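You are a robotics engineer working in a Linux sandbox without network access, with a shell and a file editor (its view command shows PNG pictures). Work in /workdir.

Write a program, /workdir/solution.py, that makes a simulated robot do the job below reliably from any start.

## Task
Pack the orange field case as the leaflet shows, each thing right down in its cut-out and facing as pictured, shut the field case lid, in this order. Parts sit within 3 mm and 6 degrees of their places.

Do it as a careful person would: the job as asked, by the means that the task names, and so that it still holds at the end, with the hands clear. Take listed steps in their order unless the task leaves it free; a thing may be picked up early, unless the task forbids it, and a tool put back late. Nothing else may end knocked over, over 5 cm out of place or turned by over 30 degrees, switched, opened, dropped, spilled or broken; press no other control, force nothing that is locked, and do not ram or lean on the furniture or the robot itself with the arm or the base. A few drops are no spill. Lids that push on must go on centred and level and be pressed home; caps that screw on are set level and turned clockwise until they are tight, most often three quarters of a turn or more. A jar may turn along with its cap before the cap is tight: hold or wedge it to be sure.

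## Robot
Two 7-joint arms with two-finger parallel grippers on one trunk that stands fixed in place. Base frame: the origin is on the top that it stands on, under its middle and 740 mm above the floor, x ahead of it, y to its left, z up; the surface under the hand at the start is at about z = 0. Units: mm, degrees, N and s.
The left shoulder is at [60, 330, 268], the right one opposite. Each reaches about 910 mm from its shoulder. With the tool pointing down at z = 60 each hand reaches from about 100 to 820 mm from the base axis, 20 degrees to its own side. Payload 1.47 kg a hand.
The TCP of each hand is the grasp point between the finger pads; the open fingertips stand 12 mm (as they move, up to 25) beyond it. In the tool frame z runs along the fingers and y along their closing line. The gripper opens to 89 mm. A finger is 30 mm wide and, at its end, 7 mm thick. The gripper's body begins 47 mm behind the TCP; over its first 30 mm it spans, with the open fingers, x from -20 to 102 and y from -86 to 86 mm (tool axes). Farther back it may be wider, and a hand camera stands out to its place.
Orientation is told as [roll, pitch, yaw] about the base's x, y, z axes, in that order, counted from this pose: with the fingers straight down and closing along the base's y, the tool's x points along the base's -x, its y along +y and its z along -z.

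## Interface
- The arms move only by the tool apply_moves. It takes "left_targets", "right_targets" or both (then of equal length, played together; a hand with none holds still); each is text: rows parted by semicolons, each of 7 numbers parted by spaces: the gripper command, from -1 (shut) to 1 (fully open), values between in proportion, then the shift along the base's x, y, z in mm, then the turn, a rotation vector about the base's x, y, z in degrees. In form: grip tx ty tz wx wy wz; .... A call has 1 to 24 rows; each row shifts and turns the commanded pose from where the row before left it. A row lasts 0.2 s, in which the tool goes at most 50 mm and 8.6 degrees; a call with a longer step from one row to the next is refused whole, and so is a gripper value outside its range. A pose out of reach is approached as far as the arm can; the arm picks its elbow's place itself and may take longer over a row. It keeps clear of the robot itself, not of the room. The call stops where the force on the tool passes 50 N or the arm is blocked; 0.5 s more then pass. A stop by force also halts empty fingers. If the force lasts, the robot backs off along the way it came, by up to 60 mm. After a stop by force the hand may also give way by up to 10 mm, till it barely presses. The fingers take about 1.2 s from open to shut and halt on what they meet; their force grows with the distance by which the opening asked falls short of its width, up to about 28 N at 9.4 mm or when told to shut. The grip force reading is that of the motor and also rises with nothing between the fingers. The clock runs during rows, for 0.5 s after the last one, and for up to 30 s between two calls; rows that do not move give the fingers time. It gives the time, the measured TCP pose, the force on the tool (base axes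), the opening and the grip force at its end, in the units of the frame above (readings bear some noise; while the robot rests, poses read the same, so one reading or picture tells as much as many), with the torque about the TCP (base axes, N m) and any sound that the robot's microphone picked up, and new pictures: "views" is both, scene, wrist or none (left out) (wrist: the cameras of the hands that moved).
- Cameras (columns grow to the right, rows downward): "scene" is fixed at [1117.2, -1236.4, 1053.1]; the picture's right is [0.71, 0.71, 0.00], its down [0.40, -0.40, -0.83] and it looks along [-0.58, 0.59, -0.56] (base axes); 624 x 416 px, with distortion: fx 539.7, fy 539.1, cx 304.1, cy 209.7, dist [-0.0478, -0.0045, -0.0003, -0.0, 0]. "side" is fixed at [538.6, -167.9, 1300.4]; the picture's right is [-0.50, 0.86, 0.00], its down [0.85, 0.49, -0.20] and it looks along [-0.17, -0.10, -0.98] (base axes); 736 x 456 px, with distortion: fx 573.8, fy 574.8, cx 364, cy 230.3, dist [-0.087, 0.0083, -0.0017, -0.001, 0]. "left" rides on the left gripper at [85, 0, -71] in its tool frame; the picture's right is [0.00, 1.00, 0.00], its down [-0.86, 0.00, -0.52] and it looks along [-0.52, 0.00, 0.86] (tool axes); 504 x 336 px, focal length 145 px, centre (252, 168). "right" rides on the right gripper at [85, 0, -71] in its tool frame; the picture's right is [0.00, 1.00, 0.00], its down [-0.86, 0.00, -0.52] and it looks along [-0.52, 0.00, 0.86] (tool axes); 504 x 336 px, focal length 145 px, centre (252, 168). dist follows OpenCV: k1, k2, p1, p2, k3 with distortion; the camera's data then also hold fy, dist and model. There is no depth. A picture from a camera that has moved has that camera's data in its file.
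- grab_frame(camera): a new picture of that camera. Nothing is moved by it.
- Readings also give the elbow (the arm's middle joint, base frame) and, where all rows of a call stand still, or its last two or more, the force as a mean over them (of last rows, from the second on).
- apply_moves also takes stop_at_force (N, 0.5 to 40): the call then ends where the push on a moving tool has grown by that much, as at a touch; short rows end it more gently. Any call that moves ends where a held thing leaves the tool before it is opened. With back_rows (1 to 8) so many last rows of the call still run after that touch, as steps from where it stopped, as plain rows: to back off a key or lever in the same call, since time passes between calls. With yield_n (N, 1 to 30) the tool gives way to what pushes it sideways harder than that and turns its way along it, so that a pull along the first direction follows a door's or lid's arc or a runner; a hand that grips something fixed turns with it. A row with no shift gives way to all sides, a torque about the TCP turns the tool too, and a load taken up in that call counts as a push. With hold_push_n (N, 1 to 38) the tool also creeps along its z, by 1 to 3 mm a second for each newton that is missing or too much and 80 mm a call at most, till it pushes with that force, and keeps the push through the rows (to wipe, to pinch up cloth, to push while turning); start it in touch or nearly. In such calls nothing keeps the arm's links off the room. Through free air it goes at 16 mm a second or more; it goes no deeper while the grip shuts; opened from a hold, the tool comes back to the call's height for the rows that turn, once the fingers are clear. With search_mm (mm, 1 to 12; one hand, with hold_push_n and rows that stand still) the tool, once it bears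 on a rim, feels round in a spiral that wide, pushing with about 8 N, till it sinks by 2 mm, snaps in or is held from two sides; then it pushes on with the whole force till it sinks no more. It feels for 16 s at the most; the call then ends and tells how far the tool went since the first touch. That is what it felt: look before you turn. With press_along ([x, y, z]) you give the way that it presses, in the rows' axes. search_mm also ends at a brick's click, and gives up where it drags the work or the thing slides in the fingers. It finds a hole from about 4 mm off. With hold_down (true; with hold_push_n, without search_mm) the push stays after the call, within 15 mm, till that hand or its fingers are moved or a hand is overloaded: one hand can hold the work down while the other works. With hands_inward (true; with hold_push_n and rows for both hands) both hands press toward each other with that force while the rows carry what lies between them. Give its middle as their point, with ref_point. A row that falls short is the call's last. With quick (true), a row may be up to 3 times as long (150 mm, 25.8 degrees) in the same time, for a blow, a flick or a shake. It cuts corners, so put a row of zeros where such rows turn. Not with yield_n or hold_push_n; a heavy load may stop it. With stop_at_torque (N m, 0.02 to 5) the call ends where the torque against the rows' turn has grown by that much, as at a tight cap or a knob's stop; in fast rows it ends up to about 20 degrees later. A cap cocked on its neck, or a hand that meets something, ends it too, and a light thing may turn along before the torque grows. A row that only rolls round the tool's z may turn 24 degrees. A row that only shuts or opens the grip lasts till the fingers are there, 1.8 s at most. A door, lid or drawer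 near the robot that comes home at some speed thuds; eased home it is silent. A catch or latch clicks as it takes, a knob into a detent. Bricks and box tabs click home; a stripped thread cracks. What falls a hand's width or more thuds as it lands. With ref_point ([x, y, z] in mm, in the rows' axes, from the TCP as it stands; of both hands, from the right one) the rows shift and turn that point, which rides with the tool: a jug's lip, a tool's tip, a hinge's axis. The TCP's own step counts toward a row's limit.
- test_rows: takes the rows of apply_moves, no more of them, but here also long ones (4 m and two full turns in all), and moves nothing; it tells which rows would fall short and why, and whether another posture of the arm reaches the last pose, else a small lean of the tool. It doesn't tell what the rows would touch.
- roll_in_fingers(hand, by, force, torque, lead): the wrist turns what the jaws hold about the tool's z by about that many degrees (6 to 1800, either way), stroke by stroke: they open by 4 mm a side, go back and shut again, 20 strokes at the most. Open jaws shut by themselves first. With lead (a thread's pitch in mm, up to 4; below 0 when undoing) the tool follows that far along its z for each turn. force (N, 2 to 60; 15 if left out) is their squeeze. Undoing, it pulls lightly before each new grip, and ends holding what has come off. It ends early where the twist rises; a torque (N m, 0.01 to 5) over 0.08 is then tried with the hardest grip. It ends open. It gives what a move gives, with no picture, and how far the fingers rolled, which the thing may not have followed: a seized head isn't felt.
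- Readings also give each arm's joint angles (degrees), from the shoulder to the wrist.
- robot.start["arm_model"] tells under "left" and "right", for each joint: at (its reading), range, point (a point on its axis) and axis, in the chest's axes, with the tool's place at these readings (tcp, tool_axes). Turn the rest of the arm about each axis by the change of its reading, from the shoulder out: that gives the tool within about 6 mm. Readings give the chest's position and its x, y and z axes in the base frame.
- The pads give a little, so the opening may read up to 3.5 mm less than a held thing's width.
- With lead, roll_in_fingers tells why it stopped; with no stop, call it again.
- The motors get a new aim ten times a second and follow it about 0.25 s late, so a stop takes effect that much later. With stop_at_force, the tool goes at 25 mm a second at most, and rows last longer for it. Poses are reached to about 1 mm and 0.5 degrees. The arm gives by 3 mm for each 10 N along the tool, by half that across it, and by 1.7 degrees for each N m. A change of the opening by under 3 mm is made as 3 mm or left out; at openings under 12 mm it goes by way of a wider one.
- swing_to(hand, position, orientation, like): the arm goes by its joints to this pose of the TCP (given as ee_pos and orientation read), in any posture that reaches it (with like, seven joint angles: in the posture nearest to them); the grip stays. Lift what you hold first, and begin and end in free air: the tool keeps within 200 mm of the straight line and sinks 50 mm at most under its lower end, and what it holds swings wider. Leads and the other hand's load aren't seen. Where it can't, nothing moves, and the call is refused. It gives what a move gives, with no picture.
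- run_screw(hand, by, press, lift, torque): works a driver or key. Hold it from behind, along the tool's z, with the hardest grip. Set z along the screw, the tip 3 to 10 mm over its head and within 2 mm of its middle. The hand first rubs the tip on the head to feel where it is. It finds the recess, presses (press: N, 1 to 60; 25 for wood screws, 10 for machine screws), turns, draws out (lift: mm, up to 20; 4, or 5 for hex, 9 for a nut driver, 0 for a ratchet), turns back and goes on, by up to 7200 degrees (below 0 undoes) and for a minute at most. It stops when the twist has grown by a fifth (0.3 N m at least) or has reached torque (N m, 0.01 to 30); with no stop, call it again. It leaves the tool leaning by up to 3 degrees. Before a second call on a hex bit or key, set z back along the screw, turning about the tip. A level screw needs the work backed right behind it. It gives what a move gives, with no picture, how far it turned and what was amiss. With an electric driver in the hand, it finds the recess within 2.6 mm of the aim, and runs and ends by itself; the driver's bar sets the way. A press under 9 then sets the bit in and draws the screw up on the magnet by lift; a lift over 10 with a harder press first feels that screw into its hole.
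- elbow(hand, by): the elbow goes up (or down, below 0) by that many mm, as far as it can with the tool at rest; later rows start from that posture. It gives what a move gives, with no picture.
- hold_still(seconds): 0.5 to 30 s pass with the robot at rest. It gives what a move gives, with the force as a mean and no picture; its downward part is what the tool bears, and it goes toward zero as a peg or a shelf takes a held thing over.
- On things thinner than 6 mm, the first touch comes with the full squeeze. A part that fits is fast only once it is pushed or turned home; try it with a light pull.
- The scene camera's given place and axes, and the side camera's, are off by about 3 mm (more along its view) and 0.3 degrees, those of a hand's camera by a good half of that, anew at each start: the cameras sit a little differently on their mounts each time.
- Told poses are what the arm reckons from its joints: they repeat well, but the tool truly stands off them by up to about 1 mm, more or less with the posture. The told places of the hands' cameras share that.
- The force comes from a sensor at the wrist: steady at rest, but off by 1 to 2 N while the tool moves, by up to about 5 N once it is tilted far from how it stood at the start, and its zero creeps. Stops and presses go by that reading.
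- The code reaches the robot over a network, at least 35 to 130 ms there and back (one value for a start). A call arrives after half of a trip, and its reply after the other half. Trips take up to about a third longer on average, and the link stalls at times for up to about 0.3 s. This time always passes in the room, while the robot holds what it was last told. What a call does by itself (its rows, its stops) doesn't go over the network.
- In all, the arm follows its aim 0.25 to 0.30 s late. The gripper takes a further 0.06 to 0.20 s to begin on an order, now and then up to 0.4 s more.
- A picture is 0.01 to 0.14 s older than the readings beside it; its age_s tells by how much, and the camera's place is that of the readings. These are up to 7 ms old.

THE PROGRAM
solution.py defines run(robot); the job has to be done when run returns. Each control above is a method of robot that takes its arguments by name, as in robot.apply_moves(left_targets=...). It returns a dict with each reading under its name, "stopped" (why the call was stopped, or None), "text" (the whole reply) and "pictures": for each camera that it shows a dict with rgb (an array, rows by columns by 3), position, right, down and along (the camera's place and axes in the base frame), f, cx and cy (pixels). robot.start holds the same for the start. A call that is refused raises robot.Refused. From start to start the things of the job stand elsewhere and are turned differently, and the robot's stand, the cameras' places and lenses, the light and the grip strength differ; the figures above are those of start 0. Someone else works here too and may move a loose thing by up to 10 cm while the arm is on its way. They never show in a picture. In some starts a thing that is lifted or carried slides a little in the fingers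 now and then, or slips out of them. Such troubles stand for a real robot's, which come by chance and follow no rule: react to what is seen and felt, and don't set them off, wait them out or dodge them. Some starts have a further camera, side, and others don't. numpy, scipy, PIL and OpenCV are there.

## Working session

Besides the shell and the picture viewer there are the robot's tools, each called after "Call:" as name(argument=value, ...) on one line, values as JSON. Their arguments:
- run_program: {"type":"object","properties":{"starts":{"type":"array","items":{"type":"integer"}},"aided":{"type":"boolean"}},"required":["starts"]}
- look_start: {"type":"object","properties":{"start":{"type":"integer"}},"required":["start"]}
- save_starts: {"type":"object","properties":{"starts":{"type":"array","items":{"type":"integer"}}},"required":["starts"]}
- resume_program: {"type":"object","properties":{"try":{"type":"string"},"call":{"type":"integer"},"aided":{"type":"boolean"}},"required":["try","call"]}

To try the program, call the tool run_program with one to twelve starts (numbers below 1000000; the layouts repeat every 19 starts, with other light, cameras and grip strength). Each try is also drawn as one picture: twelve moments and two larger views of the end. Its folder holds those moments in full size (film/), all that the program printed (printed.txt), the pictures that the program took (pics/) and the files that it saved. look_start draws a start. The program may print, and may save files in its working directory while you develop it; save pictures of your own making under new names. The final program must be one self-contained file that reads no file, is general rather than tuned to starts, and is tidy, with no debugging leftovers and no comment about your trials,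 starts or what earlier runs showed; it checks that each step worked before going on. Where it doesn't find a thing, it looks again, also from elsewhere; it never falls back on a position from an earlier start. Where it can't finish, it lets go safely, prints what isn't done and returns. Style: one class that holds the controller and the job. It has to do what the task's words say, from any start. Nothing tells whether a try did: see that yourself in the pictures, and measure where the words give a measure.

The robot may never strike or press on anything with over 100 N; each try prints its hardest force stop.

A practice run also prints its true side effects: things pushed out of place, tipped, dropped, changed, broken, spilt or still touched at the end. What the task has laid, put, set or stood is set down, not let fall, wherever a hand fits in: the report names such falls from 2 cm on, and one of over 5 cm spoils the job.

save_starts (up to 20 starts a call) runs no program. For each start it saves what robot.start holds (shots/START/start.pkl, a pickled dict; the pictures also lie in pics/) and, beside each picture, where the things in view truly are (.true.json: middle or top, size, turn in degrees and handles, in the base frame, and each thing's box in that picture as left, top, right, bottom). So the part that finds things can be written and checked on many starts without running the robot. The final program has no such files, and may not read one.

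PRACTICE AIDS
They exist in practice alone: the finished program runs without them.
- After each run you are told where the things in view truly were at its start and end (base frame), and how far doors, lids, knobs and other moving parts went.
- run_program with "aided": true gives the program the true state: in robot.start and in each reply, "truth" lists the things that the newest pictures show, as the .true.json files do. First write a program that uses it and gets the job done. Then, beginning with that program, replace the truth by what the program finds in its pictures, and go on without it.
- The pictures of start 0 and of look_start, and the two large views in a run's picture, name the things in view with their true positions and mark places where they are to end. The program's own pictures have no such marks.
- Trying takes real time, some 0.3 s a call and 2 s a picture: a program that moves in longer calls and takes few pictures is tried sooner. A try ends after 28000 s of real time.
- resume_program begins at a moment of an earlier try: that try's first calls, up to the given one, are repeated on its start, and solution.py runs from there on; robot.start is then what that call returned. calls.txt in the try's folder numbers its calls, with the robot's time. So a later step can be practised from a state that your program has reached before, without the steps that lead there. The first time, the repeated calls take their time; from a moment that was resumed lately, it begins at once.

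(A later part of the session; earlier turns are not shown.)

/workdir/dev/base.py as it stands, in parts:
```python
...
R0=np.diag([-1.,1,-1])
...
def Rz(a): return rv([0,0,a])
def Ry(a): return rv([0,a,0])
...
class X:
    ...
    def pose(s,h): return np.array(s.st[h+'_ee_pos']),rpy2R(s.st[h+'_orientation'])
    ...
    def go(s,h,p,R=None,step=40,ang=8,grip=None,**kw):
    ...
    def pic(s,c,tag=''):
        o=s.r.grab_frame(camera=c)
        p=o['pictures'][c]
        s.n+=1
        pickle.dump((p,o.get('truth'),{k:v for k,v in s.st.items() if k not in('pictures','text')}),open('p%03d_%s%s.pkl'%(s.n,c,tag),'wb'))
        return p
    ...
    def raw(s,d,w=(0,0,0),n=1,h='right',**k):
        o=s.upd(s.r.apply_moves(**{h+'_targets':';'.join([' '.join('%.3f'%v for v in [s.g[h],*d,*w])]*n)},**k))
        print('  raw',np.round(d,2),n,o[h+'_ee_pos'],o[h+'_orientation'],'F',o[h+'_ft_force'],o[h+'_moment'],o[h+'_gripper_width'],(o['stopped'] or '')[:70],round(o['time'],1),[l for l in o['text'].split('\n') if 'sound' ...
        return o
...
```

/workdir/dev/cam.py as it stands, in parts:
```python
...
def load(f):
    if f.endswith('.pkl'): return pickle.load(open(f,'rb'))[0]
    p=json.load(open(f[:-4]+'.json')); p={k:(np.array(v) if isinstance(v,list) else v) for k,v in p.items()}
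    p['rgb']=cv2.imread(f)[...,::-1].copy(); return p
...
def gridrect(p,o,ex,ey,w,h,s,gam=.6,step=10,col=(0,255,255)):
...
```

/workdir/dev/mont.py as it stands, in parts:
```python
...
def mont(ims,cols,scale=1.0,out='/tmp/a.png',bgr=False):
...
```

```bash
cd /workdir; grep -B3 -A2 'foam' runs/008_start2/printed.txt | grep -E 'foam|-1.5\] 6|\] 3 ' | cut -c1-135 | head -70; grep -n -A1 -E 'STOP' runs/008_start2/printed.txt | cut -c1-200;  grep -B1 want runs/008_start2/printed.txt | cut -c1-140
```

```text
  raw [0 0 0] 3 [356.2, -325.8, 99.5] [-0.1, 0.0, -90.0] F [0.0, 0.2, -1.5] [-0.03, 0.01, 0.01] 55.2  29.2 []
  raw [ 0.   0.  -1.5] 6 [356.7, -325.9, 90.8] [-0.1, 0.0, -89.9] F [-0.1, 0.3, -1.6] [-0.04, -0.02, 0.01] 55.2  30.9 []
  foam 96.44325475573841 off (0, 0)
  raw [0 0 0] 3 [437.1, -376.2, 102.7] [0.0, -0.3, -179.9] F [0.2, 0.2, -0.6] [-0.02, 0.03, 0.01] 18.8  53.9 []
  raw [ 0.   0.  -1.5] 6 [436.8, -376.1, 97.5] [0.0, -0.3, -179.9] F [-0.6, 0.2, 0.4] [0.0, 0.04, 0.01] 18.8 stopped in row 6 (right ha
  foam 99.45803428305416 off (3, 0)
  raw [0 0 0] 3 [436.4, -376.7, 96.2] [-0.1, 0.2, -179.9] F [-1.7, 0.2, -0.8] [-0.01, 0.09, 0.0] 18.8  57.5 []
  raw [0 0 0] 3 [431.0, -376.3, 102.3] [-0.1, 0.2, -179.9] F [0.0, -0.1, -0.6] [0.01, 0.01, 0.01] 18.8  61.7 []
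  raw [ 0.   0.  -1.5] 6 [431.0, -376.2, 98.2] [-0.1, 0.2, -179.9] F [-0.1, -0.1, 0.8] [0.0, 0.03, 0.01] 18.8 stopped in row 5 (right h
  foam 99.45803428305416 off (-3, 0)
  raw [0 0 0] 3 [431.1, -376.1, 98.1] [-0.1, 0.1, -179.9] F [-0.1, 0.1, 2.8] [-0.02, 0.12, 0.01] 18.8  65.1 []
  raw [0 0 0] 3 [434.2, -373.0, 102.8] [0.3, -0.1, -179.9] F [-0.1, 0.1, -0.9] [-0.01, -0.01, 0.01] 18.8  69.4 []
  raw [ 0.   0.  -1.5] 6 [434.4, -372.7, 98.3] [0.2, 0.2, -179.9] F [-0.4, 0.2, 1.1] [0.01, -0.01, 0.03] 18.8 stopped in row 6 (right h
  foam 99.45803428305416 off (0, 3)
  raw [0 0 0] 3 [434.6, -372.7, 98.3] [0.2, 0.2, -179.9] F [-0.7, -0.1, 3.5] [0.04, 0.04, 0.03] 18.8  73.1 []
  raw [0 0 0] 3 [433.9, -379.1, 102.4] [0.0, 0.0, 179.8] F [0.1, 0.1, -0.5] [-0.01, 0.01, 0.0] 18.8  77.3 []
  raw [ 0.   0.  -1.5] 6 [434.4, -378.8, 98.0] [0.0, 0.0, 179.8] F [-0.2, 0.2, 0.8] [-0.05, -0.02, 0.0] 18.8 stopped in row 6 (right ha
  foam 99.45803428305416 off (0, -3)
  raw [0 0 0] 3 [434.8, -378.8, 97.9] [0.1, 0.2, 179.8] F [1.1, 0.1, 2.8] [-0.06, -0.06, 0.01] 18.8  81.0 []
  raw [0 0 0] 3 [435.5, -375.3, 101.9] [0.0, -0.1, 179.8] F [0.0, 0.2, -0.8] [-0.01, 0.01, 0.01] 18.8  85.2 []
  raw [ 0.   0.  -1.5] 6 [434.9, -375.3, 93.0] [0.0, -0.1, 179.8] F [0.2, 0.1, -0.6] [-0.02, 0.02, 0.01] 18.8  87.0 []
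  foam 99.45803428305416 off (1.5, 0)
  raw [0 0 0] 3 [431.9, -337.9, 103.0] [0.0, 0.0, 180.0] F [0.1, -0.1, -0.6] [0.01, 0.01, 0.0] 19.2  109.4 []
  raw [ 0.   0.  -1.5] 6 [432.0, -337.9, 98.6] [0.0, -0.1, 179.9] F [-0.3, 0.0, 1.0] [0.01, 0.08, -0.02] 19.2 stopped in row 6 (right h
  foam 99.45803428305416 off (-2, 0)
  raw [0 0 0] 3 [432.2, -337.9, 98.5] [0.1, -0.2, 179.9] F [-0.2, -0.1, 2.9] [0.02, 0.15, -0.01] 18.8  113.1 []
  raw [0 0 0] 3 [432.8, -337.2, 103.2] [-0.2, 0.2, -179.7] F [0.2, 0.0, -0.5] [0.0, 0.03, 0.01] 18.8  117.3 []
  raw [ 0.   0.  -1.5] 6 [433.0, -337.4, 98.6] [0.0, 0.1, 179.9] F [0.0, 0.2, 0.8] [-0.05, 0.06, 0.0] 18.8 stopped in row 6 (right hand
  foam 99.45803428305416 off (-1.5, 0)
  raw [0 0 0] 3 [433.2, -337.3, 98.4] [0.1, 0.0, 179.9] F [-0.1, 0.2, 2.6] [-0.05, 0.12, 0.0] 18.8  121.0 []
  raw [0 0 0] 3 [432.7, -337.5, 102.2] [0.4, -0.2, 179.9] F [0.0, -0.1, -0.9] [0.02, 0.01, 0.01] 18.8  125.2 []
  raw [ 0.   0.  -1.5] 6 [432.8, -337.6, 98.4] [0.4, -0.2, 179.9] F [0.2, 0.0, 0.5] [-0.02, 0.06, 0.02] 18.8 stopped in row 5 (right ha
  foam 99.45803428305416 off (-1, 0)
  raw [0 0 0] 3 [432.9, -337.6, 98.3] [0.5, -0.4, 179.9] F [-0.3, 0.1, 2.6] [-0.02, 0.13, 0.02] 18.8  128.7 []
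  raw [0 0 0] 3 [433.8, -338.3, 102.1] [0.1, 0.0, 179.9] F [0.1, 0.0, -0.7] [-0.02, 0.02, 0.01] 18.8  132.9 []
  raw [ 0.   0.  -1.5] 6 [434.8, -337.6, 94.3] [0.1, 0.2, 180.0] F [2.5, -0.2, -0.7] [-0.04, -0.07, 0.04] 18.8  134.7 []
  foam 99.45803428305416 off (0, 0)
  raw [0 0 0] 3 [434.0, -301.7, 102.6] [0.1, -0.3, -179.9] F [0.2, -0.1, -0.6] [0.0, 0.03, 0.0] 18.8  155.5 []
  raw [ 0.   0.  -1.5] 6 [434.2, -300.6, 96.9] [0.0, -0.3, -179.9] F [-0.1, 1.2, -0.8] [0.06, 0.04, -0.03] 18.8 stopped in row 6 (right
  foam 99.45803428305416 off (0, -2)
  raw [0 0 0] 3 [434.8, -301.0, 96.4] [-0.1, -0.2, -180.0] F [0.6, 2.4, -0.6] [0.12, 0.0, -0.06] 18.8  159.2 []
  raw [0 0 0] 3 [433.0, -301.9, 102.7] [-0.2, 0.0, -179.9] F [0.1, 0.0, -0.8] [-0.01, 0.02, 0.01] 18.8  163.4 []
  raw [ 0.   0.  -1.5] 6 [433.6, -301.1, 97.1] [-0.4, 0.3, -180.0] F [2.0, 1.9, -1.6] [0.12, -0.09, -0.08] 18.8 stopped in row 6 (right
  foam 99.45803428305416 off (0, -1.5)
  raw [0 0 0] 3 [433.8, -301.2, 96.5] [-0.4, 0.2, -180.0] F [1.6, 2.1, 0.1] [0.11, -0.02, -0.08] 18.8  167.2 []
  raw [0 0 0] 3 [433.9, -301.0, 101.9] [0.1, 0.2, -180.0] F [0.2, -0.2, -0.9] [0.02, 0.03, 0.01] 18.8  171.4 []
  raw [ 0.   0.  -1.5] 6 [433.9, -300.8, 93.0] [0.0, 0.2, -180.0] F [0.2, 0.2, -0.7] [0.02, 0.03, 0.0] 18.8  173.2 []
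  foam 99.45803428305416 off (0, -1)
  raw [0 0 0] 3 [433.6, -262.4, 102.6] [-0.1, 0.1, -179.8] F [0.2, 0.2, -0.6] [-0.03, 0.02, 0.01] 18.8  192.8 []
  raw [ 0.   0.  -1.5] 6 [434.0, -262.3, 93.5] [-0.1, 0.1, -179.8] F [0.4, 0.3, -0.5] [-0.04, 0.03, 0.02] 18.8  194.6 []
  foam 99.45803428305416 off (0, 0)
  raw [0 0 0] 3 [339.5, -174.1, 102.5] [0.0, -0.1, -90.1] F [0.1, -0.1, 0.1] [-0.01, 0.02, 0.0] 24.8  221.7 []
  raw [ 0.   0.  -1.5] 6 [339.4, -174.4, 93.7] [0.0, -0.1, -90.1] F [0.2, 0.1, 0.0] [-0.03, 0.04, 0.01] 24.8  223.5 []
  foam 99.42488674599448 off (0, 0)
  raw [0 0 0] 3 [484.5, -213.4, 102.2] [0.1, 0.0, -90.0] F [0.1, 0.0, 0.0] [-0.01, 0.03, 0.0] 27.6  245.8 []
  raw [ 0.   0.  -1.5] 6 [484.7, -213.0, 98.5] [0.1, 0.0, -90.0] F [0.3, -0.1, 0.6] [0.0, 0.06, 0.01] 27.6 stopped in row 5 (right hand
  foam 99.23543952356749 off (0, 3)
  raw [0 0 0] 3 [484.9, -212.9, 98.4] [0.1, 0.0, -90.0] F [0.1, -0.1, 2.7] [0.01, 0.07, 0.02] 27.6  249.3 []
  raw [0 0 0] 3 [488.3, -216.3, 102.4] [-0.1, 0.1, -90.0] F [-0.1, -0.1, -0.3] [0.0, 0.0, 0.02] 27.6  253.6 []
  raw [ 0.   0.  -1.5] 6 [488.2, -215.6, 98.3] [-0.1, 0.1, -90.0] F [0.0, 0.1, 0.5] [-0.03, 0.02, 0.0] 27.6 stopped in row 6 (right han
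  foam 99.23543952356749 off (3, 0)
  raw [0 0 0] 3 [488.5, -215.5, 98.2] [0.0, 0.1, -90.0] F [0.5, 0.2, 2.7] [-0.01, 0.0, 0.0] 27.6  257.2 []
  raw [0 0 0] 3 [485.4, -214.9, 101.4] [-0.1, 0.1, -90.0] F [0.0, 0.1, -0.3] [-0.03, -0.01, 0.0] 27.6  261.4 []
  raw [ 0.   0.  -1.5] 6 [485.6, -214.7, 97.6] [-0.1, 0.0, -90.0] F [0.3, -0.5, 0.2] [-0.05, -0.02, 0.0] 27.6 stopped in row 6 (right h
  foam 99.23543952356749 off (0, 2)
  raw [0 0 0] 3 [485.4, -214.6, 97.6] [0.0, 0.0, -90.0] F [1.3, -1.9, 2.4] [-0.11, -0.08, -0.01] 27.6  265.0 []
  raw [0 0 0] 3 [485.1, -214.7, 102.7] [0.2, -0.2, -90.0] F [0.1, 0.1, 0.0] [-0.02, 0.02, 0.01] 27.6  269.3 []
  raw [ 0.   0.  -1.5] 6 [485.5, -214.9, 93.3] [0.2, -0.2, -90.0] F [0.4, -0.2, 0.0] [-0.03, 0.01, 0.02] 27.6  271.0 []
  foam 99.23543952356749 off (0, 1.5)
199:STOP stopped in row 3 (right hand): the held thing left the tool; the commanded pose is now the measured one
200-right go [315.  15. 130.] err [ -0.2   0.8 -31.8] [ 0.   0.2 -0.4] J [27.6, 4.6, 25.9, 135.6, -2.9, 40.4, -34.0] F [0.2, 0.0, 0.2]
--
267:STOP stopped in row 6 (right hand): the arm was blocked (upper arm on something outside); the commanded pose is now the measured one
268-right go [ 222.5 -180.   323.3] err [33.7 -0.4 -0.1] [ 0.2  0.3 -0.4] J [13.8, -48.1, 14.4, 138.4, 11.1, 89.1, 23.9] F [0.1, 0.1, 0.0]
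269:STOP stopped in row 2 (right hand): the arm was blocked (upper arm on something outside); the commanded pose is now the measured one
270-right go [ 222.5 -180.   258.3] err [26.9 -0.5 48.9] [-0.1  0.5 -0.1] J [14.2, -49.5, 15.0, 141.6, 11.9, 87.8, 24.2] F [-0.7, 0.3, 0.4]
271:STOP stopped in row 1 (right hand): the arm was blocked (upper arm on something outside); the commanded pose is now the measured one
272-right go [ 226.8 -180.   254.1] err [20.  -2.5 39.9] [-0.1  1.2 -0.4] J [14.3, -49.5, 15.1, 143.6, 12.3, 86.9, 24.3] F [0.2, 0.1, 0.2]
--
274:STOP stopped in row 1 (right hand): the force on the tool changed by as much as was asked; the commanded pose now lies on the row's line, as far along as the tool got
275-right go [ 245.5 -180.   262.1] err [ 2.6 -1.7 23.3] [-0.1 -0.1 -0.1] J [14.3, -49.5, 15.5, 144.9, 12.6, 85.6, 24.3] F [-0.2, -0.8, 1.5]
--
277:STOP stopped in row 1 (right hand): the force on the tool changed by as much as was asked; the commanded pose now lies on the row's line, as far along as the tool got
278-right go [ 265. -180.  268.] err [-12.4  -1.9  18.1] [-0.1 -0.8 -0.1] J [14.1, -49.2, 15.6, 144.7, 12.2, 84.7, 24.3] F [0.0, -0.2, 0.4]
--
280:STOP stopped in row 1 (right hand): the force on the tool changed by as much as was asked; the commanded pose now lies on the row's line, as far along as the tool got
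281-right go [ 285.2 -180.   271.9] err [-20.9  -0.6  15.5] [ 0.2 -0.5 -0.1] J [13.4, -47.3, 15.5, 143.8, 11.7, 83.3, 24.0] F [0.2, 0.1, 0.0]
--
283:STOP stopped in row 2 (right hand): the force on the tool changed by as much as was asked; the commanded pose now lies on the row's line, as far along as the tool got
284-right go [ 305.9 -180.   273.6] err [-18.2  -1.1  14.1] [-0.  -0.2  0.1] J [12.2, -43.0, 15.1, 141.7, 10.6, 80.8, 22.8] F [0.0, 0.1, 0.3]
  raw [ 0  0 -3] 8 [357.4, -325.7, 75.5] [0.0, 0.0, -89.9] F [-0.5, 0.3, 0.8] [-0.03, -0.02, 0.02] 55.2 stopped in row 8 (right hand): the f
  want 76.44325475573841
--
  raw [ 0  0 -3] 8 [435.4, -375.4, 78.4] [0.0, 0.0, 179.8] F [-0.5, 0.1, 1.0] [-0.02, -0.03, 0.02] 18.8 stopped in row 8 (right hand): the f
  want 79.45803428305416
--
  raw [ 0  0 -3] 8 [434.7, -337.6, 78.7] [0.1, 0.1, 179.9] F [0.8, 0.0, 1.1] [-0.02, -0.07, 0.02] 18.8 stopped in row 7 (right hand): the fo
  want 79.45803428305416
--
  raw [ 0  0 -3] 8 [433.9, -300.9, 78.4] [0.1, 0.1, 180.0] F [0.4, 0.3, 0.6] [0.0, 0.09, 0.01] 18.8 stopped in row 7 (right hand): the force
  want 79.45803428305416
--
  raw [ 0  0 -3] 8 [434.2, -262.2, 79.0] [-0.1, -0.1, -179.8] F [0.1, 0.1, 1.1] [-0.02, 0.07, 0.01] 18.8 stopped in row 8 (right hand): the 
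  want 79.45803428305416
--
  raw [ 0  0 -3] 8 [339.8, -173.9, 76.2] [-0.2, -0.1, -90.1] F [-1.2, -0.3, 2.4] [0.04, 0.11, 0.03] 21.6 stopped in row 8 (right hand): the 
  want 79.42488674599448
--
  raw [ 0  0 -3] 8 [485.7, -214.8, 78.6] [0.2, -0.2, -90.0] F [0.7, -0.8, 1.1] [-0.03, 0.02, 0.01] 27.6 stopped in row 7 (right hand): the f
  want 79.23543952356749
```

View /workdir/runs/008_start2/film.png

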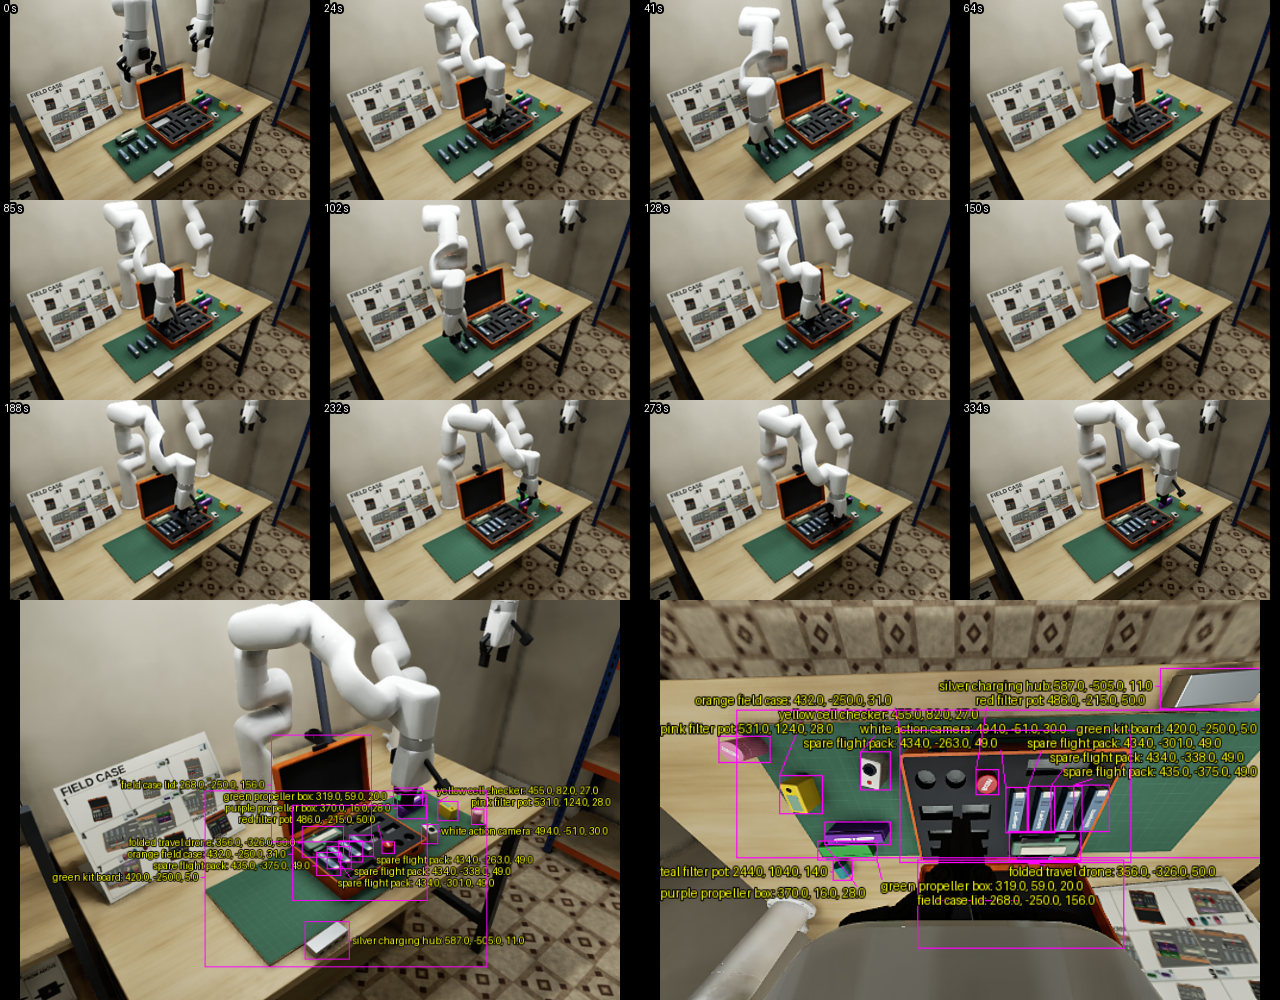

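```bash
cd /workdir; awk '$2>272 && $2<290' runs/008_start2/calls.txt | tr '\n' ';'; cat dev/base.py > solution.py; cat >> solution.py <<'E'
def run(robot):
    x=X(robot); h='right'; cx=420
    piv=np.array([cx-108,-250,53.])
    R=Rz(180)@Ry(-22)@R0
    x.go(h,[cx+30,-180,200],Rz(180)@R0,grip=-1)
    x.go(h,[cx+30,-180,340],R)
    def pt(a,r,d):
        a=np.radians(a); return piv+[r*np.cos(a)-d*np.sin(a),70,r*np.sin(a)+d*np.cos(a)]
    x.go(h,[cx-100,-250,320],R); x.pic(h,'_tab'); x.go(h,[cx-150,-200,330],R); x.pic(h,'_tab')
    off=-25*R[:,2]
    x.go(h,pt(102,195,62)+off+[0,0,70]); x.go(h,pt(102,195,62)+off,stop_at_force=5); print(x.st['right_elbow'])
    for a in range(102,-1,-6):
        d=30+15*abs(np.sin(np.radians(a-20)))+2
        x.go(h,pt(a,190,d)+off,stop_at_force=15)
        o=robot.hold_still(seconds=.6); print('LID',a,[t['now'] for t in o['truth'] if 'lid' in t['name']],o['right_ft_force'],[(k,o[k]) for k in o if 'sound' in k or 'hear' in k],[(k,x.st[k]) for k in x.st if 'sound' in k or 'hear' in k])
    x.raw((0,0,-1),n=10,stop_at_force=20); print(x.st['text'])
    x.go(h,x.pose(h)[0]+[0,0,100]); x.pic(h,'_closed')
E
cd dev; python3 -c "
from cam import *; from mont import *
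ims=[]
for s in (2,1,12,4):
    p=load(f'../shots/{s}/pics/000_side.png'); ims.append(gridrect(p,[100,-200,0],[0,1,0],[1,0,0],1800,1100,.45,gam=1,step=100))
mont(ims,2)"
```

```text
255 273.0 s apply_moves;256 274.0 s apply_moves;257 275.4 s apply_moves;258 275.4 s grab_frame;259 276.4 s apply_moves;260 279.3 s apply_moves;261 282.3 s apply_moves;262 283.2 s apply_moves;263 284.5 s apply_moves;264 285.6 s hold_still;265 287.1 s apply_moves;266 288.3 s hold_still;267 289.5 s apply_moves;
```

View /tmp/a.png

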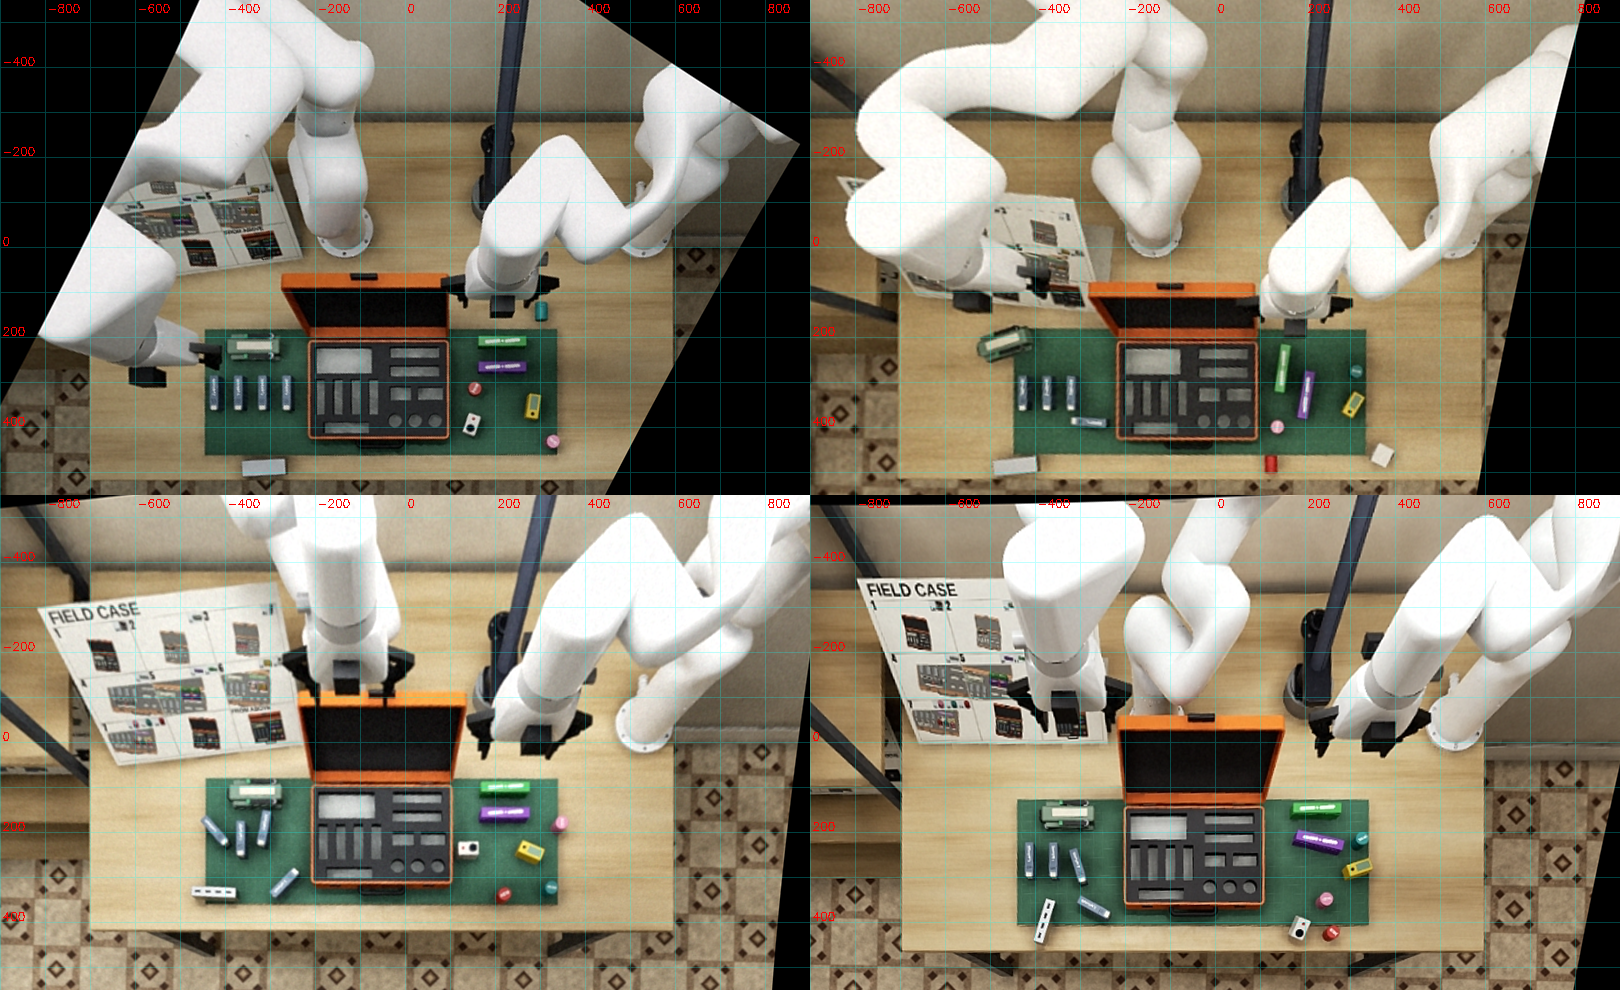

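```bash
cd /workdir; ls; ls runs dev; cat dev/base.py; sed -n '/^def run/,$p' solution.py
```

```text
dev
pics
runs
shots
solution.py
start0
dev:
base.py
cal5.npy
cam.py
casefit.py
mont.py
t1.py
t2.py

runs:
002_start2
003_start3
004_start3
005_start2
006_start12
007_start12
008_start2
import numpy as np, cv2, pickle, time
from scipy.spatial.transform import Rotation as Rot
R0=np.diag([-1.,1,-1])
def rpy2R(o): return Rot.from_euler('xyz',o,degrees=True).as_matrix()@R0
def R2rpy(R): return Rot.from_matrix(R@R0.T).as_euler('xyz',degrees=True)
def rv(v): return Rot.from_rotvec(np.asarray(v,float),degrees=True).as_matrix()
def Rz(a): return rv([0,0,a])
def Ry(a): return rv([0,a,0])
def Rx(a): return rv([a,0,0])
CAM=np.array([85.,0,-71])
class X:
    def __init__(s,robot):
        s.r=robot; s.st=dict(robot.start); s.g={'left':1.,'right':1.}; s.n=0
    def pose(s,h): return np.array(s.st[h+'_ee_pos']),rpy2R(s.st[h+'_orientation'])
    def upd(s,o):
        s.st.update(o); return o
    def go(s,h,p,R=None,step=40,ang=8,grip=None,**kw):
        p0,Ra=s.pose(h)
        if R is None: R=Ra
        if grip is not None: s.g[h]=grip
        d=np.asarray(p,float)-p0; w=Rot.from_matrix(R@Ra.T).as_rotvec(degrees=True)
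        n=max(1,int(np.ceil(max(np.linalg.norm(d)/step,np.linalg.norm(w)/ang))))
        row=' '.join('%.3f'%v for v in [s.g[h],*(d/n),*(w/n)])
        while n>0:
            k=min(n,24); n-=k
            o=s.upd(s.r.apply_moves(**{h+'_targets':';'.join([row]*k)},**kw))
            if o['stopped']: print('STOP',o['stopped']); break
        q,Q=s.pose(h)
        print(h,'go',np.round(p,1),'err',np.round(q-p,1),np.round(Rot.from_matrix(Q@R.T).as_rotvec(degrees=True),1),'J',s.st[h+'_joint angles'],'F',s.st[h+'_ft_force'])
        return o
    def pic(s,c,tag=''):
        o=s.r.grab_frame(camera=c)
        p=o['pictures'][c]
        s.n+=1
        pickle.dump((p,o.get('truth'),{k:v for k,v in s.st.items() if k not in('pictures','text')}),open('p%03d_%s%s.pkl'%(s.n,c,tag),'wb'))
        return p
    def fk(s,h,q):
        m=s.r.start['arm_model'][h] if 'arm_model' in s.r.start else pickle.load(open('/workdir/shots/0/start.pkl','rb'))['arm_model'][h]
        R=np.eye(3); t=np.array([0,0,268.]); P=[];A=[]
        for a0,p,ax,a in zip(m['at'],m['point'],m['axis'],q):
            p=np.array(p);ax=np.array(ax)
            P.append(R@p+t);A.append(R@ax)
            r=rv(ax*(a-a0)); t=t+R@(p-r@p); R=R@r
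        return R@m['tcp']+t,R@np.array(m['tool_axes']).T,np.array(P),np.array(A)
    def ik(s,h,p,R):
        sg=1 if h=='right' else -1
        az=np.degrees(np.arctan2(p[1]+330*sg,p[0]-60)); yaw=R2rpy(R)[2]
        q=np.array([sg*az,0,0,130,0,50,sg*((az-yaw)%360-180)],float); k=[0,1,3,4,5,6]
        for i in range(60):
            t,Q,P,A=s.fk(h,q); e=np.r_[p-t,200*Rot.from_matrix(R@Q.T).as_rotvec()]
            if np.linalg.norm(e)<.1: break
            J=np.c_[np.cross(A,t-P),200*A].T[:,k]; d=np.degrees(J.T@np.linalg.solve(J@J.T+25*np.eye(6),e)); q[k]+=d*min(1,20/abs(d).max())
        return q
    def swing(s,h,p,R):
        q=s.ik(h,np.array(p,float),R); t=s.st['time']
        o=s.upd(s.r.swing_to(hand=h,position=[float(v) for v in p],orientation=[float(v) for v in R2rpy(R)],like=[float(v) for v in q]))
        print('swing',q.round(),o[h+'_joint angles'],o[h+'_ee_pos'],o[h+'_orientation'],o['stopped'],round(o['time']-t,1))
    def raw(s,d,w=(0,0,0),n=1,h='right',**k):
        o=s.upd(s.r.apply_moves(**{h+'_targets':';'.join([' '.join('%.3f'%v for v in [s.g[h],*d,*w])]*n)},**k))
        print('  raw',np.round(d,2),n,o[h+'_ee_pos'],o[h+'_orientation'],'F',o[h+'_ft_force'],o[h+'_moment'],o[h+'_gripper_width'],(o['stopped'] or '')[:70],round(o['time'],1),[l for l in o['text'].split('\n') if 'sound' in l or 'heard' in l])
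        return o
    def settle(s,p,R,h='right'):
        for i in range(3):
            q,Q=s.pose(h); e=np.array(p)-q; w=Rot.from_matrix(R@Q.T).as_rotvec(degrees=True)
            if abs(e).max()<.3 and abs(w).max()<.3: break
            s.raw(e,w,h=h)
    def grip(s,w,h='right'):
        s.g[h]=w/44.5-1; s.raw((0,0,0),h=h)
def tip(w): return 12+np.sqrt(55**2-(35.465-(89-w)/2)**2)-42.04
def run(robot):
    x=X(robot); h='right'; cx=420
    piv=np.array([cx-108,-250,53.])
    R=Rz(180)@Ry(-22)@R0
    x.go(h,[cx+30,-180,200],Rz(180)@R0,grip=-1)
    x.go(h,[cx+30,-180,340],R)
    def pt(a,r,d):
        a=np.radians(a); return piv+[r*np.cos(a)-d*np.sin(a),70,r*np.sin(a)+d*np.cos(a)]
    x.go(h,[cx-100,-250,320],R); x.pic(h,'_tab'); x.go(h,[cx-150,-200,330],R); x.pic(h,'_tab')
    off=-25*R[:,2]
    x.go(h,pt(102,195,62)+off+[0,0,70]); x.go(h,pt(102,195,62)+off,stop_at_force=5); print(x.st['right_elbow'])
    for a in range(102,-1,-6):
        d=30+15*abs(np.sin(np.radians(a-20)))+2
        x.go(h,pt(a,190,d)+off,stop_at_force=15)
        o=robot.hold_still(seconds=.6); print('LID',a,[t['now'] for t in o['truth'] if 'lid' in t['name']],o['right_ft_force'],[(k,o[k]) for k in o if 'sound' in k or 'hear' in k],[(k,x.st[k]) for k in x.st if 'sound' in k or 'hear' in k])
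    x.raw((0,0,-1),n=10,stop_at_force=20); print(x.st['text'])
    x.go(h,x.pose(h)[0]+[0,0,100]); x.pic(h,'_closed')
```

```bash
cd /workdir; cat dev/cam.py dev/mont.py dev/casefit.py dev/t1.py; tail -5 runs/008_start2/calls.txt
```

```text
import numpy as np, cv2, pickle, json
def load(f):
    if f.endswith('.pkl'): return pickle.load(open(f,'rb'))[0]
    p=json.load(open(f[:-4]+'.json')); p={k:(np.array(v) if isinstance(v,list) else v) for k,v in p.items()}
    p['rgb']=cv2.imread(f)[...,::-1].copy(); return p
def axes(p): return np.array([p['right'],p['down'],p['along']],float)
def proj(p,P):
    q=(np.asarray(P,float)-p['position'])@axes(p).T
    x=q[...,0]/q[...,2]; y=q[...,1]/q[...,2]
    if 'dist' in p:
        k1,k2,p1,p2,k3=p['dist']; r=x*x+y*y; a=1+k1*r+k2*r*r+k3*r**3
        x,y=x*a+2*p1*x*y+p2*(r+2*x*x),y*a+p1*(r+2*y*y)+2*p2*x*y
    return np.stack([p['cx']+p['f']*x,p['cy']+p.get('fy',p['f'])*y],-1)
def ray(p,uv):
    u,v=uv
    return np.array([(u-p['cx'])/p['f'],(v-p['cy'])/p['f'],1])@axes(p)
def hit(p,uv,z):
    d=ray(p,uv); return p['position']+d*(z-p['position'][2])/d[2]
def tri(ps,uvs):
    A=np.zeros((3,3)); b=np.zeros(3)
    for p,uv in zip(ps,uvs):
        d=ray(p,uv); d/=np.linalg.norm(d); M=np.eye(3)-np.outer(d,d); A+=M; b+=M@p['position']
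    return np.linalg.solve(A,b)
def rect(p,o,ex,ey,w,h,s,off=-.5,interp=cv2.INTER_CUBIC):
    a,b=np.meshgrid((np.arange(int(w*s))+.5)/s-w/2,(np.arange(int(h*s))+.5)/s-h/2)
    P=np.asarray(o,float)+a[...,None]*np.asarray(ex,float)+b[...,None]*np.asarray(ey,float)
    uv=(proj(p,P)+off).astype(np.float32)
    return cv2.remap(p['rgb'],uv[...,0],uv[...,1],interp)
def gridrect(p,o,ex,ey,w,h,s,gam=.6,step=10,col=(0,255,255)):
    im=rect(p,o,ex,ey,w,h,s); im=(255*(im/255.)**gam).astype(np.uint8).copy(); ov=im.copy()
    for a in range(-int(w/2/step)*step,int(w/2)+1,step):
        u=int((a+w/2)*s); cv2.line(ov,(u,0),(u,9999),col,1)
        if a%(2*step)==0: cv2.putText(im,str(a),(u+2,12),0,.38,(255,0,0)); cv2.putText(ov,str(a),(u+2,12),0,.38,(255,0,0))
    for a in range(-int(h/2/step)*step,int(h/2)+1,step):
        v=int((a+h/2)*s); cv2.line(ov,(0,v),(9999,v),col,1)
        if a%(2*step)==0: cv2.putText(im,str(a),(2,v-2),0,.38,(255,0,0)); cv2.putText(ov,str(a),(2,v-2),0,.38,(255,0,0))
    return cv2.addWeighted(im,.75,ov,.25,0)
import sys,cv2,numpy as np
def mont(ims,cols,scale=1.0,out='/tmp/a.png',bgr=False):
    ims=[cv2.resize(i,None,fx=scale,fy=scale,interpolation=cv2.INTER_CUBIC) if scale!=1 else i for i in ims]
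    h=max(i.shape[0] for i in ims); w=max(i.shape[1] for i in ims)
    rows=(len(ims)+cols-1)//cols
    W=np.zeros((rows*h,cols*w,3),np.uint8)
    for k,i in enumerate(ims):
        if i.ndim==2: i=np.dstack([i]*3)
        W[k//cols*h:k//cols*h+i.shape[0],k%cols*w:k%cols*w+i.shape[1]]=np.clip(i,0,255)
    cv2.imwrite(out,W if bgr else W[...,::-1])
if __name__=='__main__':
    mont([cv2.imread(f) for f in sys.argv[3:]],int(sys.argv[1]),float(sys.argv[2]),bgr=True)
import numpy; numpy.set_printoptions(suppress=True,linewidth=160)
from cam import *; from mont import *
import glob,sys
from scipy.optimize import least_squares
from scipy.spatial.transform import Rotation as Rot
from scipy.ndimage import map_coordinates
D='../runs/005_start2/'
P=[load(f) for f in sorted(glob.glob(D+'*case.pkl'))]
for p in P: p['g']=cv2.cvtColor(p['rgb'],cv2.COLOR_RGB2GRAY).astype(np.float32)
S=[(-63.5,-75,56.5,121.5),(14.7,-125.7,75.6,20.6),(14.7,-87.7,75.6,20.6),(14.7,-49.7,75.6,20.6),(14.7,-11.7,75.6,20.6),(80.7,-69.8,23.6,97.6),(-80.5,76.1,23.6,105.6),(-40.6,76.1,23.6,105.6),(7.6,46.1,29.6,45.6),(7.6,110,27.6,53.6),(65.6,34.1,29.6,29.6),(65.6,77.1,29.6,29.6),(65.6,120,29.6,29.6)]
S=np.array(S,float)
# unit points
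I=[];U=[];N=[]
for i,s in enumerate(S):
    if i>=10:
        for a in np.arange(0,360,15.): 
            n=np.array([np.cos(np.radians(a)),np.sin(np.radians(a))]); I.append(i);U.append(n/2);N.append(n)
    else:
        for ax in (0,1):
            L=s[3-ax]; k=max(3,int(L/6))
            for sg in (-1,1):
                for t in np.linspace(-(L/2-4),L/2-4,k)/L:
                    u=np.zeros(2);n=np.zeros(2);u[ax]=sg/2;u[1-ax]=t;n[ax]=sg;I.append(i);U.append(u);N.append(n)
I=np.array(I);U=np.array(U);N=np.c_[np.array(N),np.zeros(len(N))]
def pts(x):
    s=x[8:8+52].reshape(13,4); return np.c_[s[I,:2]+U*s[I,2:]+[420,-250],np.full(len(I),x[6])]
def pr(p,x,X,k):
    X=X+x[60+3*k:63+3*k]
    q=(X-p['position'])@axes(p).T
    q=(q-x[:3])@Rot.from_rotvec(x[3:6],degrees=True).as_matrix()
    return np.c_[252+p['f']*q[:,0]/q[:,2]-.5,168+p['f']*q[:,1]/q[:,2]-.5],q[:,2]
x=np.r_[-.7,.2,-5.4,0,0,0,52,0,S.ravel(),np.zeros(3*len(P))]
x0=x.copy()
for it,rng in enumerate([2.5,2,2,1.5,1.5]):
    M=[]
    for k,p in enumerate(P):
        X=pts(x); uv,d=pr(p,x,X,k); T=np.cross(N,[0,0,1]); t=pr(p,x,X+T,k)[0]-uv; n=np.c_[t[:,1],-t[:,0]]; n/=np.linalg.norm(n,axis=1)[:,None]
        n*=np.sign(((pr(p,x,X+N,k)[0]-uv)*n).sum(1))[:,None]
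        wall=((pr(p,x,X-[0,0,22],k)[0]-uv)*n).sum(1)
        ok=(d>10)&(uv[:,0]>6)&(uv[:,0]<498)&(uv[:,1]>6)&(uv[:,1]<180)&(wall<-3.5)
        ts=np.arange(-rng-1,rng+1.01,.25); L=uv[:,None]+n[:,None]*ts[None,:,None]
        pf=map_coordinates(p['g'],[L[...,1],L[...,0]],order=3,mode='nearest'); g=pf[:,4:]-pf[:,:-4]; tt=ts[2:-2]
        j=g[:,1:-1].argmax(1)+1; a=np.arange(len(j)); gm,g0,gp=g[a,j-1],g[a,j],g[a,j+1]
        ok&=(g0>8)&(g0>=gm)&(g0>=gp)
        off=tt[j]+.25*.5*(gm-gp)/np.minimum(gm-2*g0+gp,-1e-6)
        M.append((ok,(uv+n*off[:,None])[ok],n[ok]))
    def res(x):
        X=pts(x)
        return np.concatenate([((pr(p,x,X[m[0]],k)[0]-m[1])*m[2]).sum(1)+x[7] for k,(p,m) in enumerate(zip(P,M))]+[(x[8:60]-x0[8:60])*.01,x[60:]*1.5])
    r=least_squares(res,x,loss='soft_l1',f_scale=.2); x=r.x
    print(sum(m[0].sum() for m in M),np.median(abs(r.fun)),x[:8].round(2))
print(x[8:60].reshape(13,4).round(2)); print(x[60:].reshape(-1,3).round(2).T)
np.save('cal5.npy',x[:6])
import numpy; numpy.set_printoptions(suppress=True,linewidth=160)
from cam import *; from mont import *
import glob
from scipy.spatial.transform import Rotation as Rot
from scipy.ndimage import map_coordinates
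x=np.load('cal5.npy')
def cal(p):
    A=axes(p); p['position']=p['position']+x[:3]@A; A=Rot.from_rotvec(x[3:6],degrees=True).as_matrix().T@A; p['right'],p['down'],p['along']=A; return p
D='../runs/005_start2/'
P=[cal(load(f)) for f in sorted(glob.glob(D+'*case.pkl'))]
if __name__=='__main__':
  S=[(-64,-76,56.6,121.6),(14,-126,75.6,20.6),(14,-88,75.6,20.6),(14,-50,75.6,20.6),(14,-12,75.6,20.6),(80,-70,23.6,97.6),(-81,76,23.6,105.6),(-41,76,23.6,105.6),(7,46,29.6,45.6),(7,110,27.6,53.6),(65,34,29.6,29.6),(65,77,29.6,29.6),(65,120,29.6,29.6)]
  for i,s in enumerate(S):
    out=[]
    for p in P:
        g=cv2.cvtColor(p['rgb'],cv2.COLOR_RGB2GRAY).astype(np.float32)
        for ax in (0,1):
            for sg in (-1,1):
                c=np.array([420.65+s[0],-249.8+s[1],51.65]); q=c.copy(); q[ax]+=sg*s[2+ax]/2
                d=q-p['position']
                if d[ax]*sg/-d[2]<.3: continue
                zs=np.arange(10,45,.1); Q=q+np.c_[0*zs,0*zs,zs-51.65]
                top=Q-(Q-p['position'])*((Q[:,2]-51.65)/(Q[:,2]-p['position'][2]))[:,None]
                if (abs(top[100,:2]-c[:2])>np.array(s[2:])/2*(.7 if i>9 else .95)).any(): continue
                uv=proj(p,Q)-.5
                if uv[:,1].max()>180 or uv.min()<3 or uv[:,0].max()>500: continue
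                pf=map_coordinates(g,[uv[:,1],uv[:,0]],order=3); gr=pf[:-6]-pf[6:]
                out.append(zs[3+gr.argmax()])
    print(i,len(out),np.percentile(out,[25,50,75]).round(1))
297 329.4 s apply_moves
298 330.6 s hold_still
299 333.1 s apply_moves
300 334.3 s apply_moves
301 334.3 s grab_frame
```

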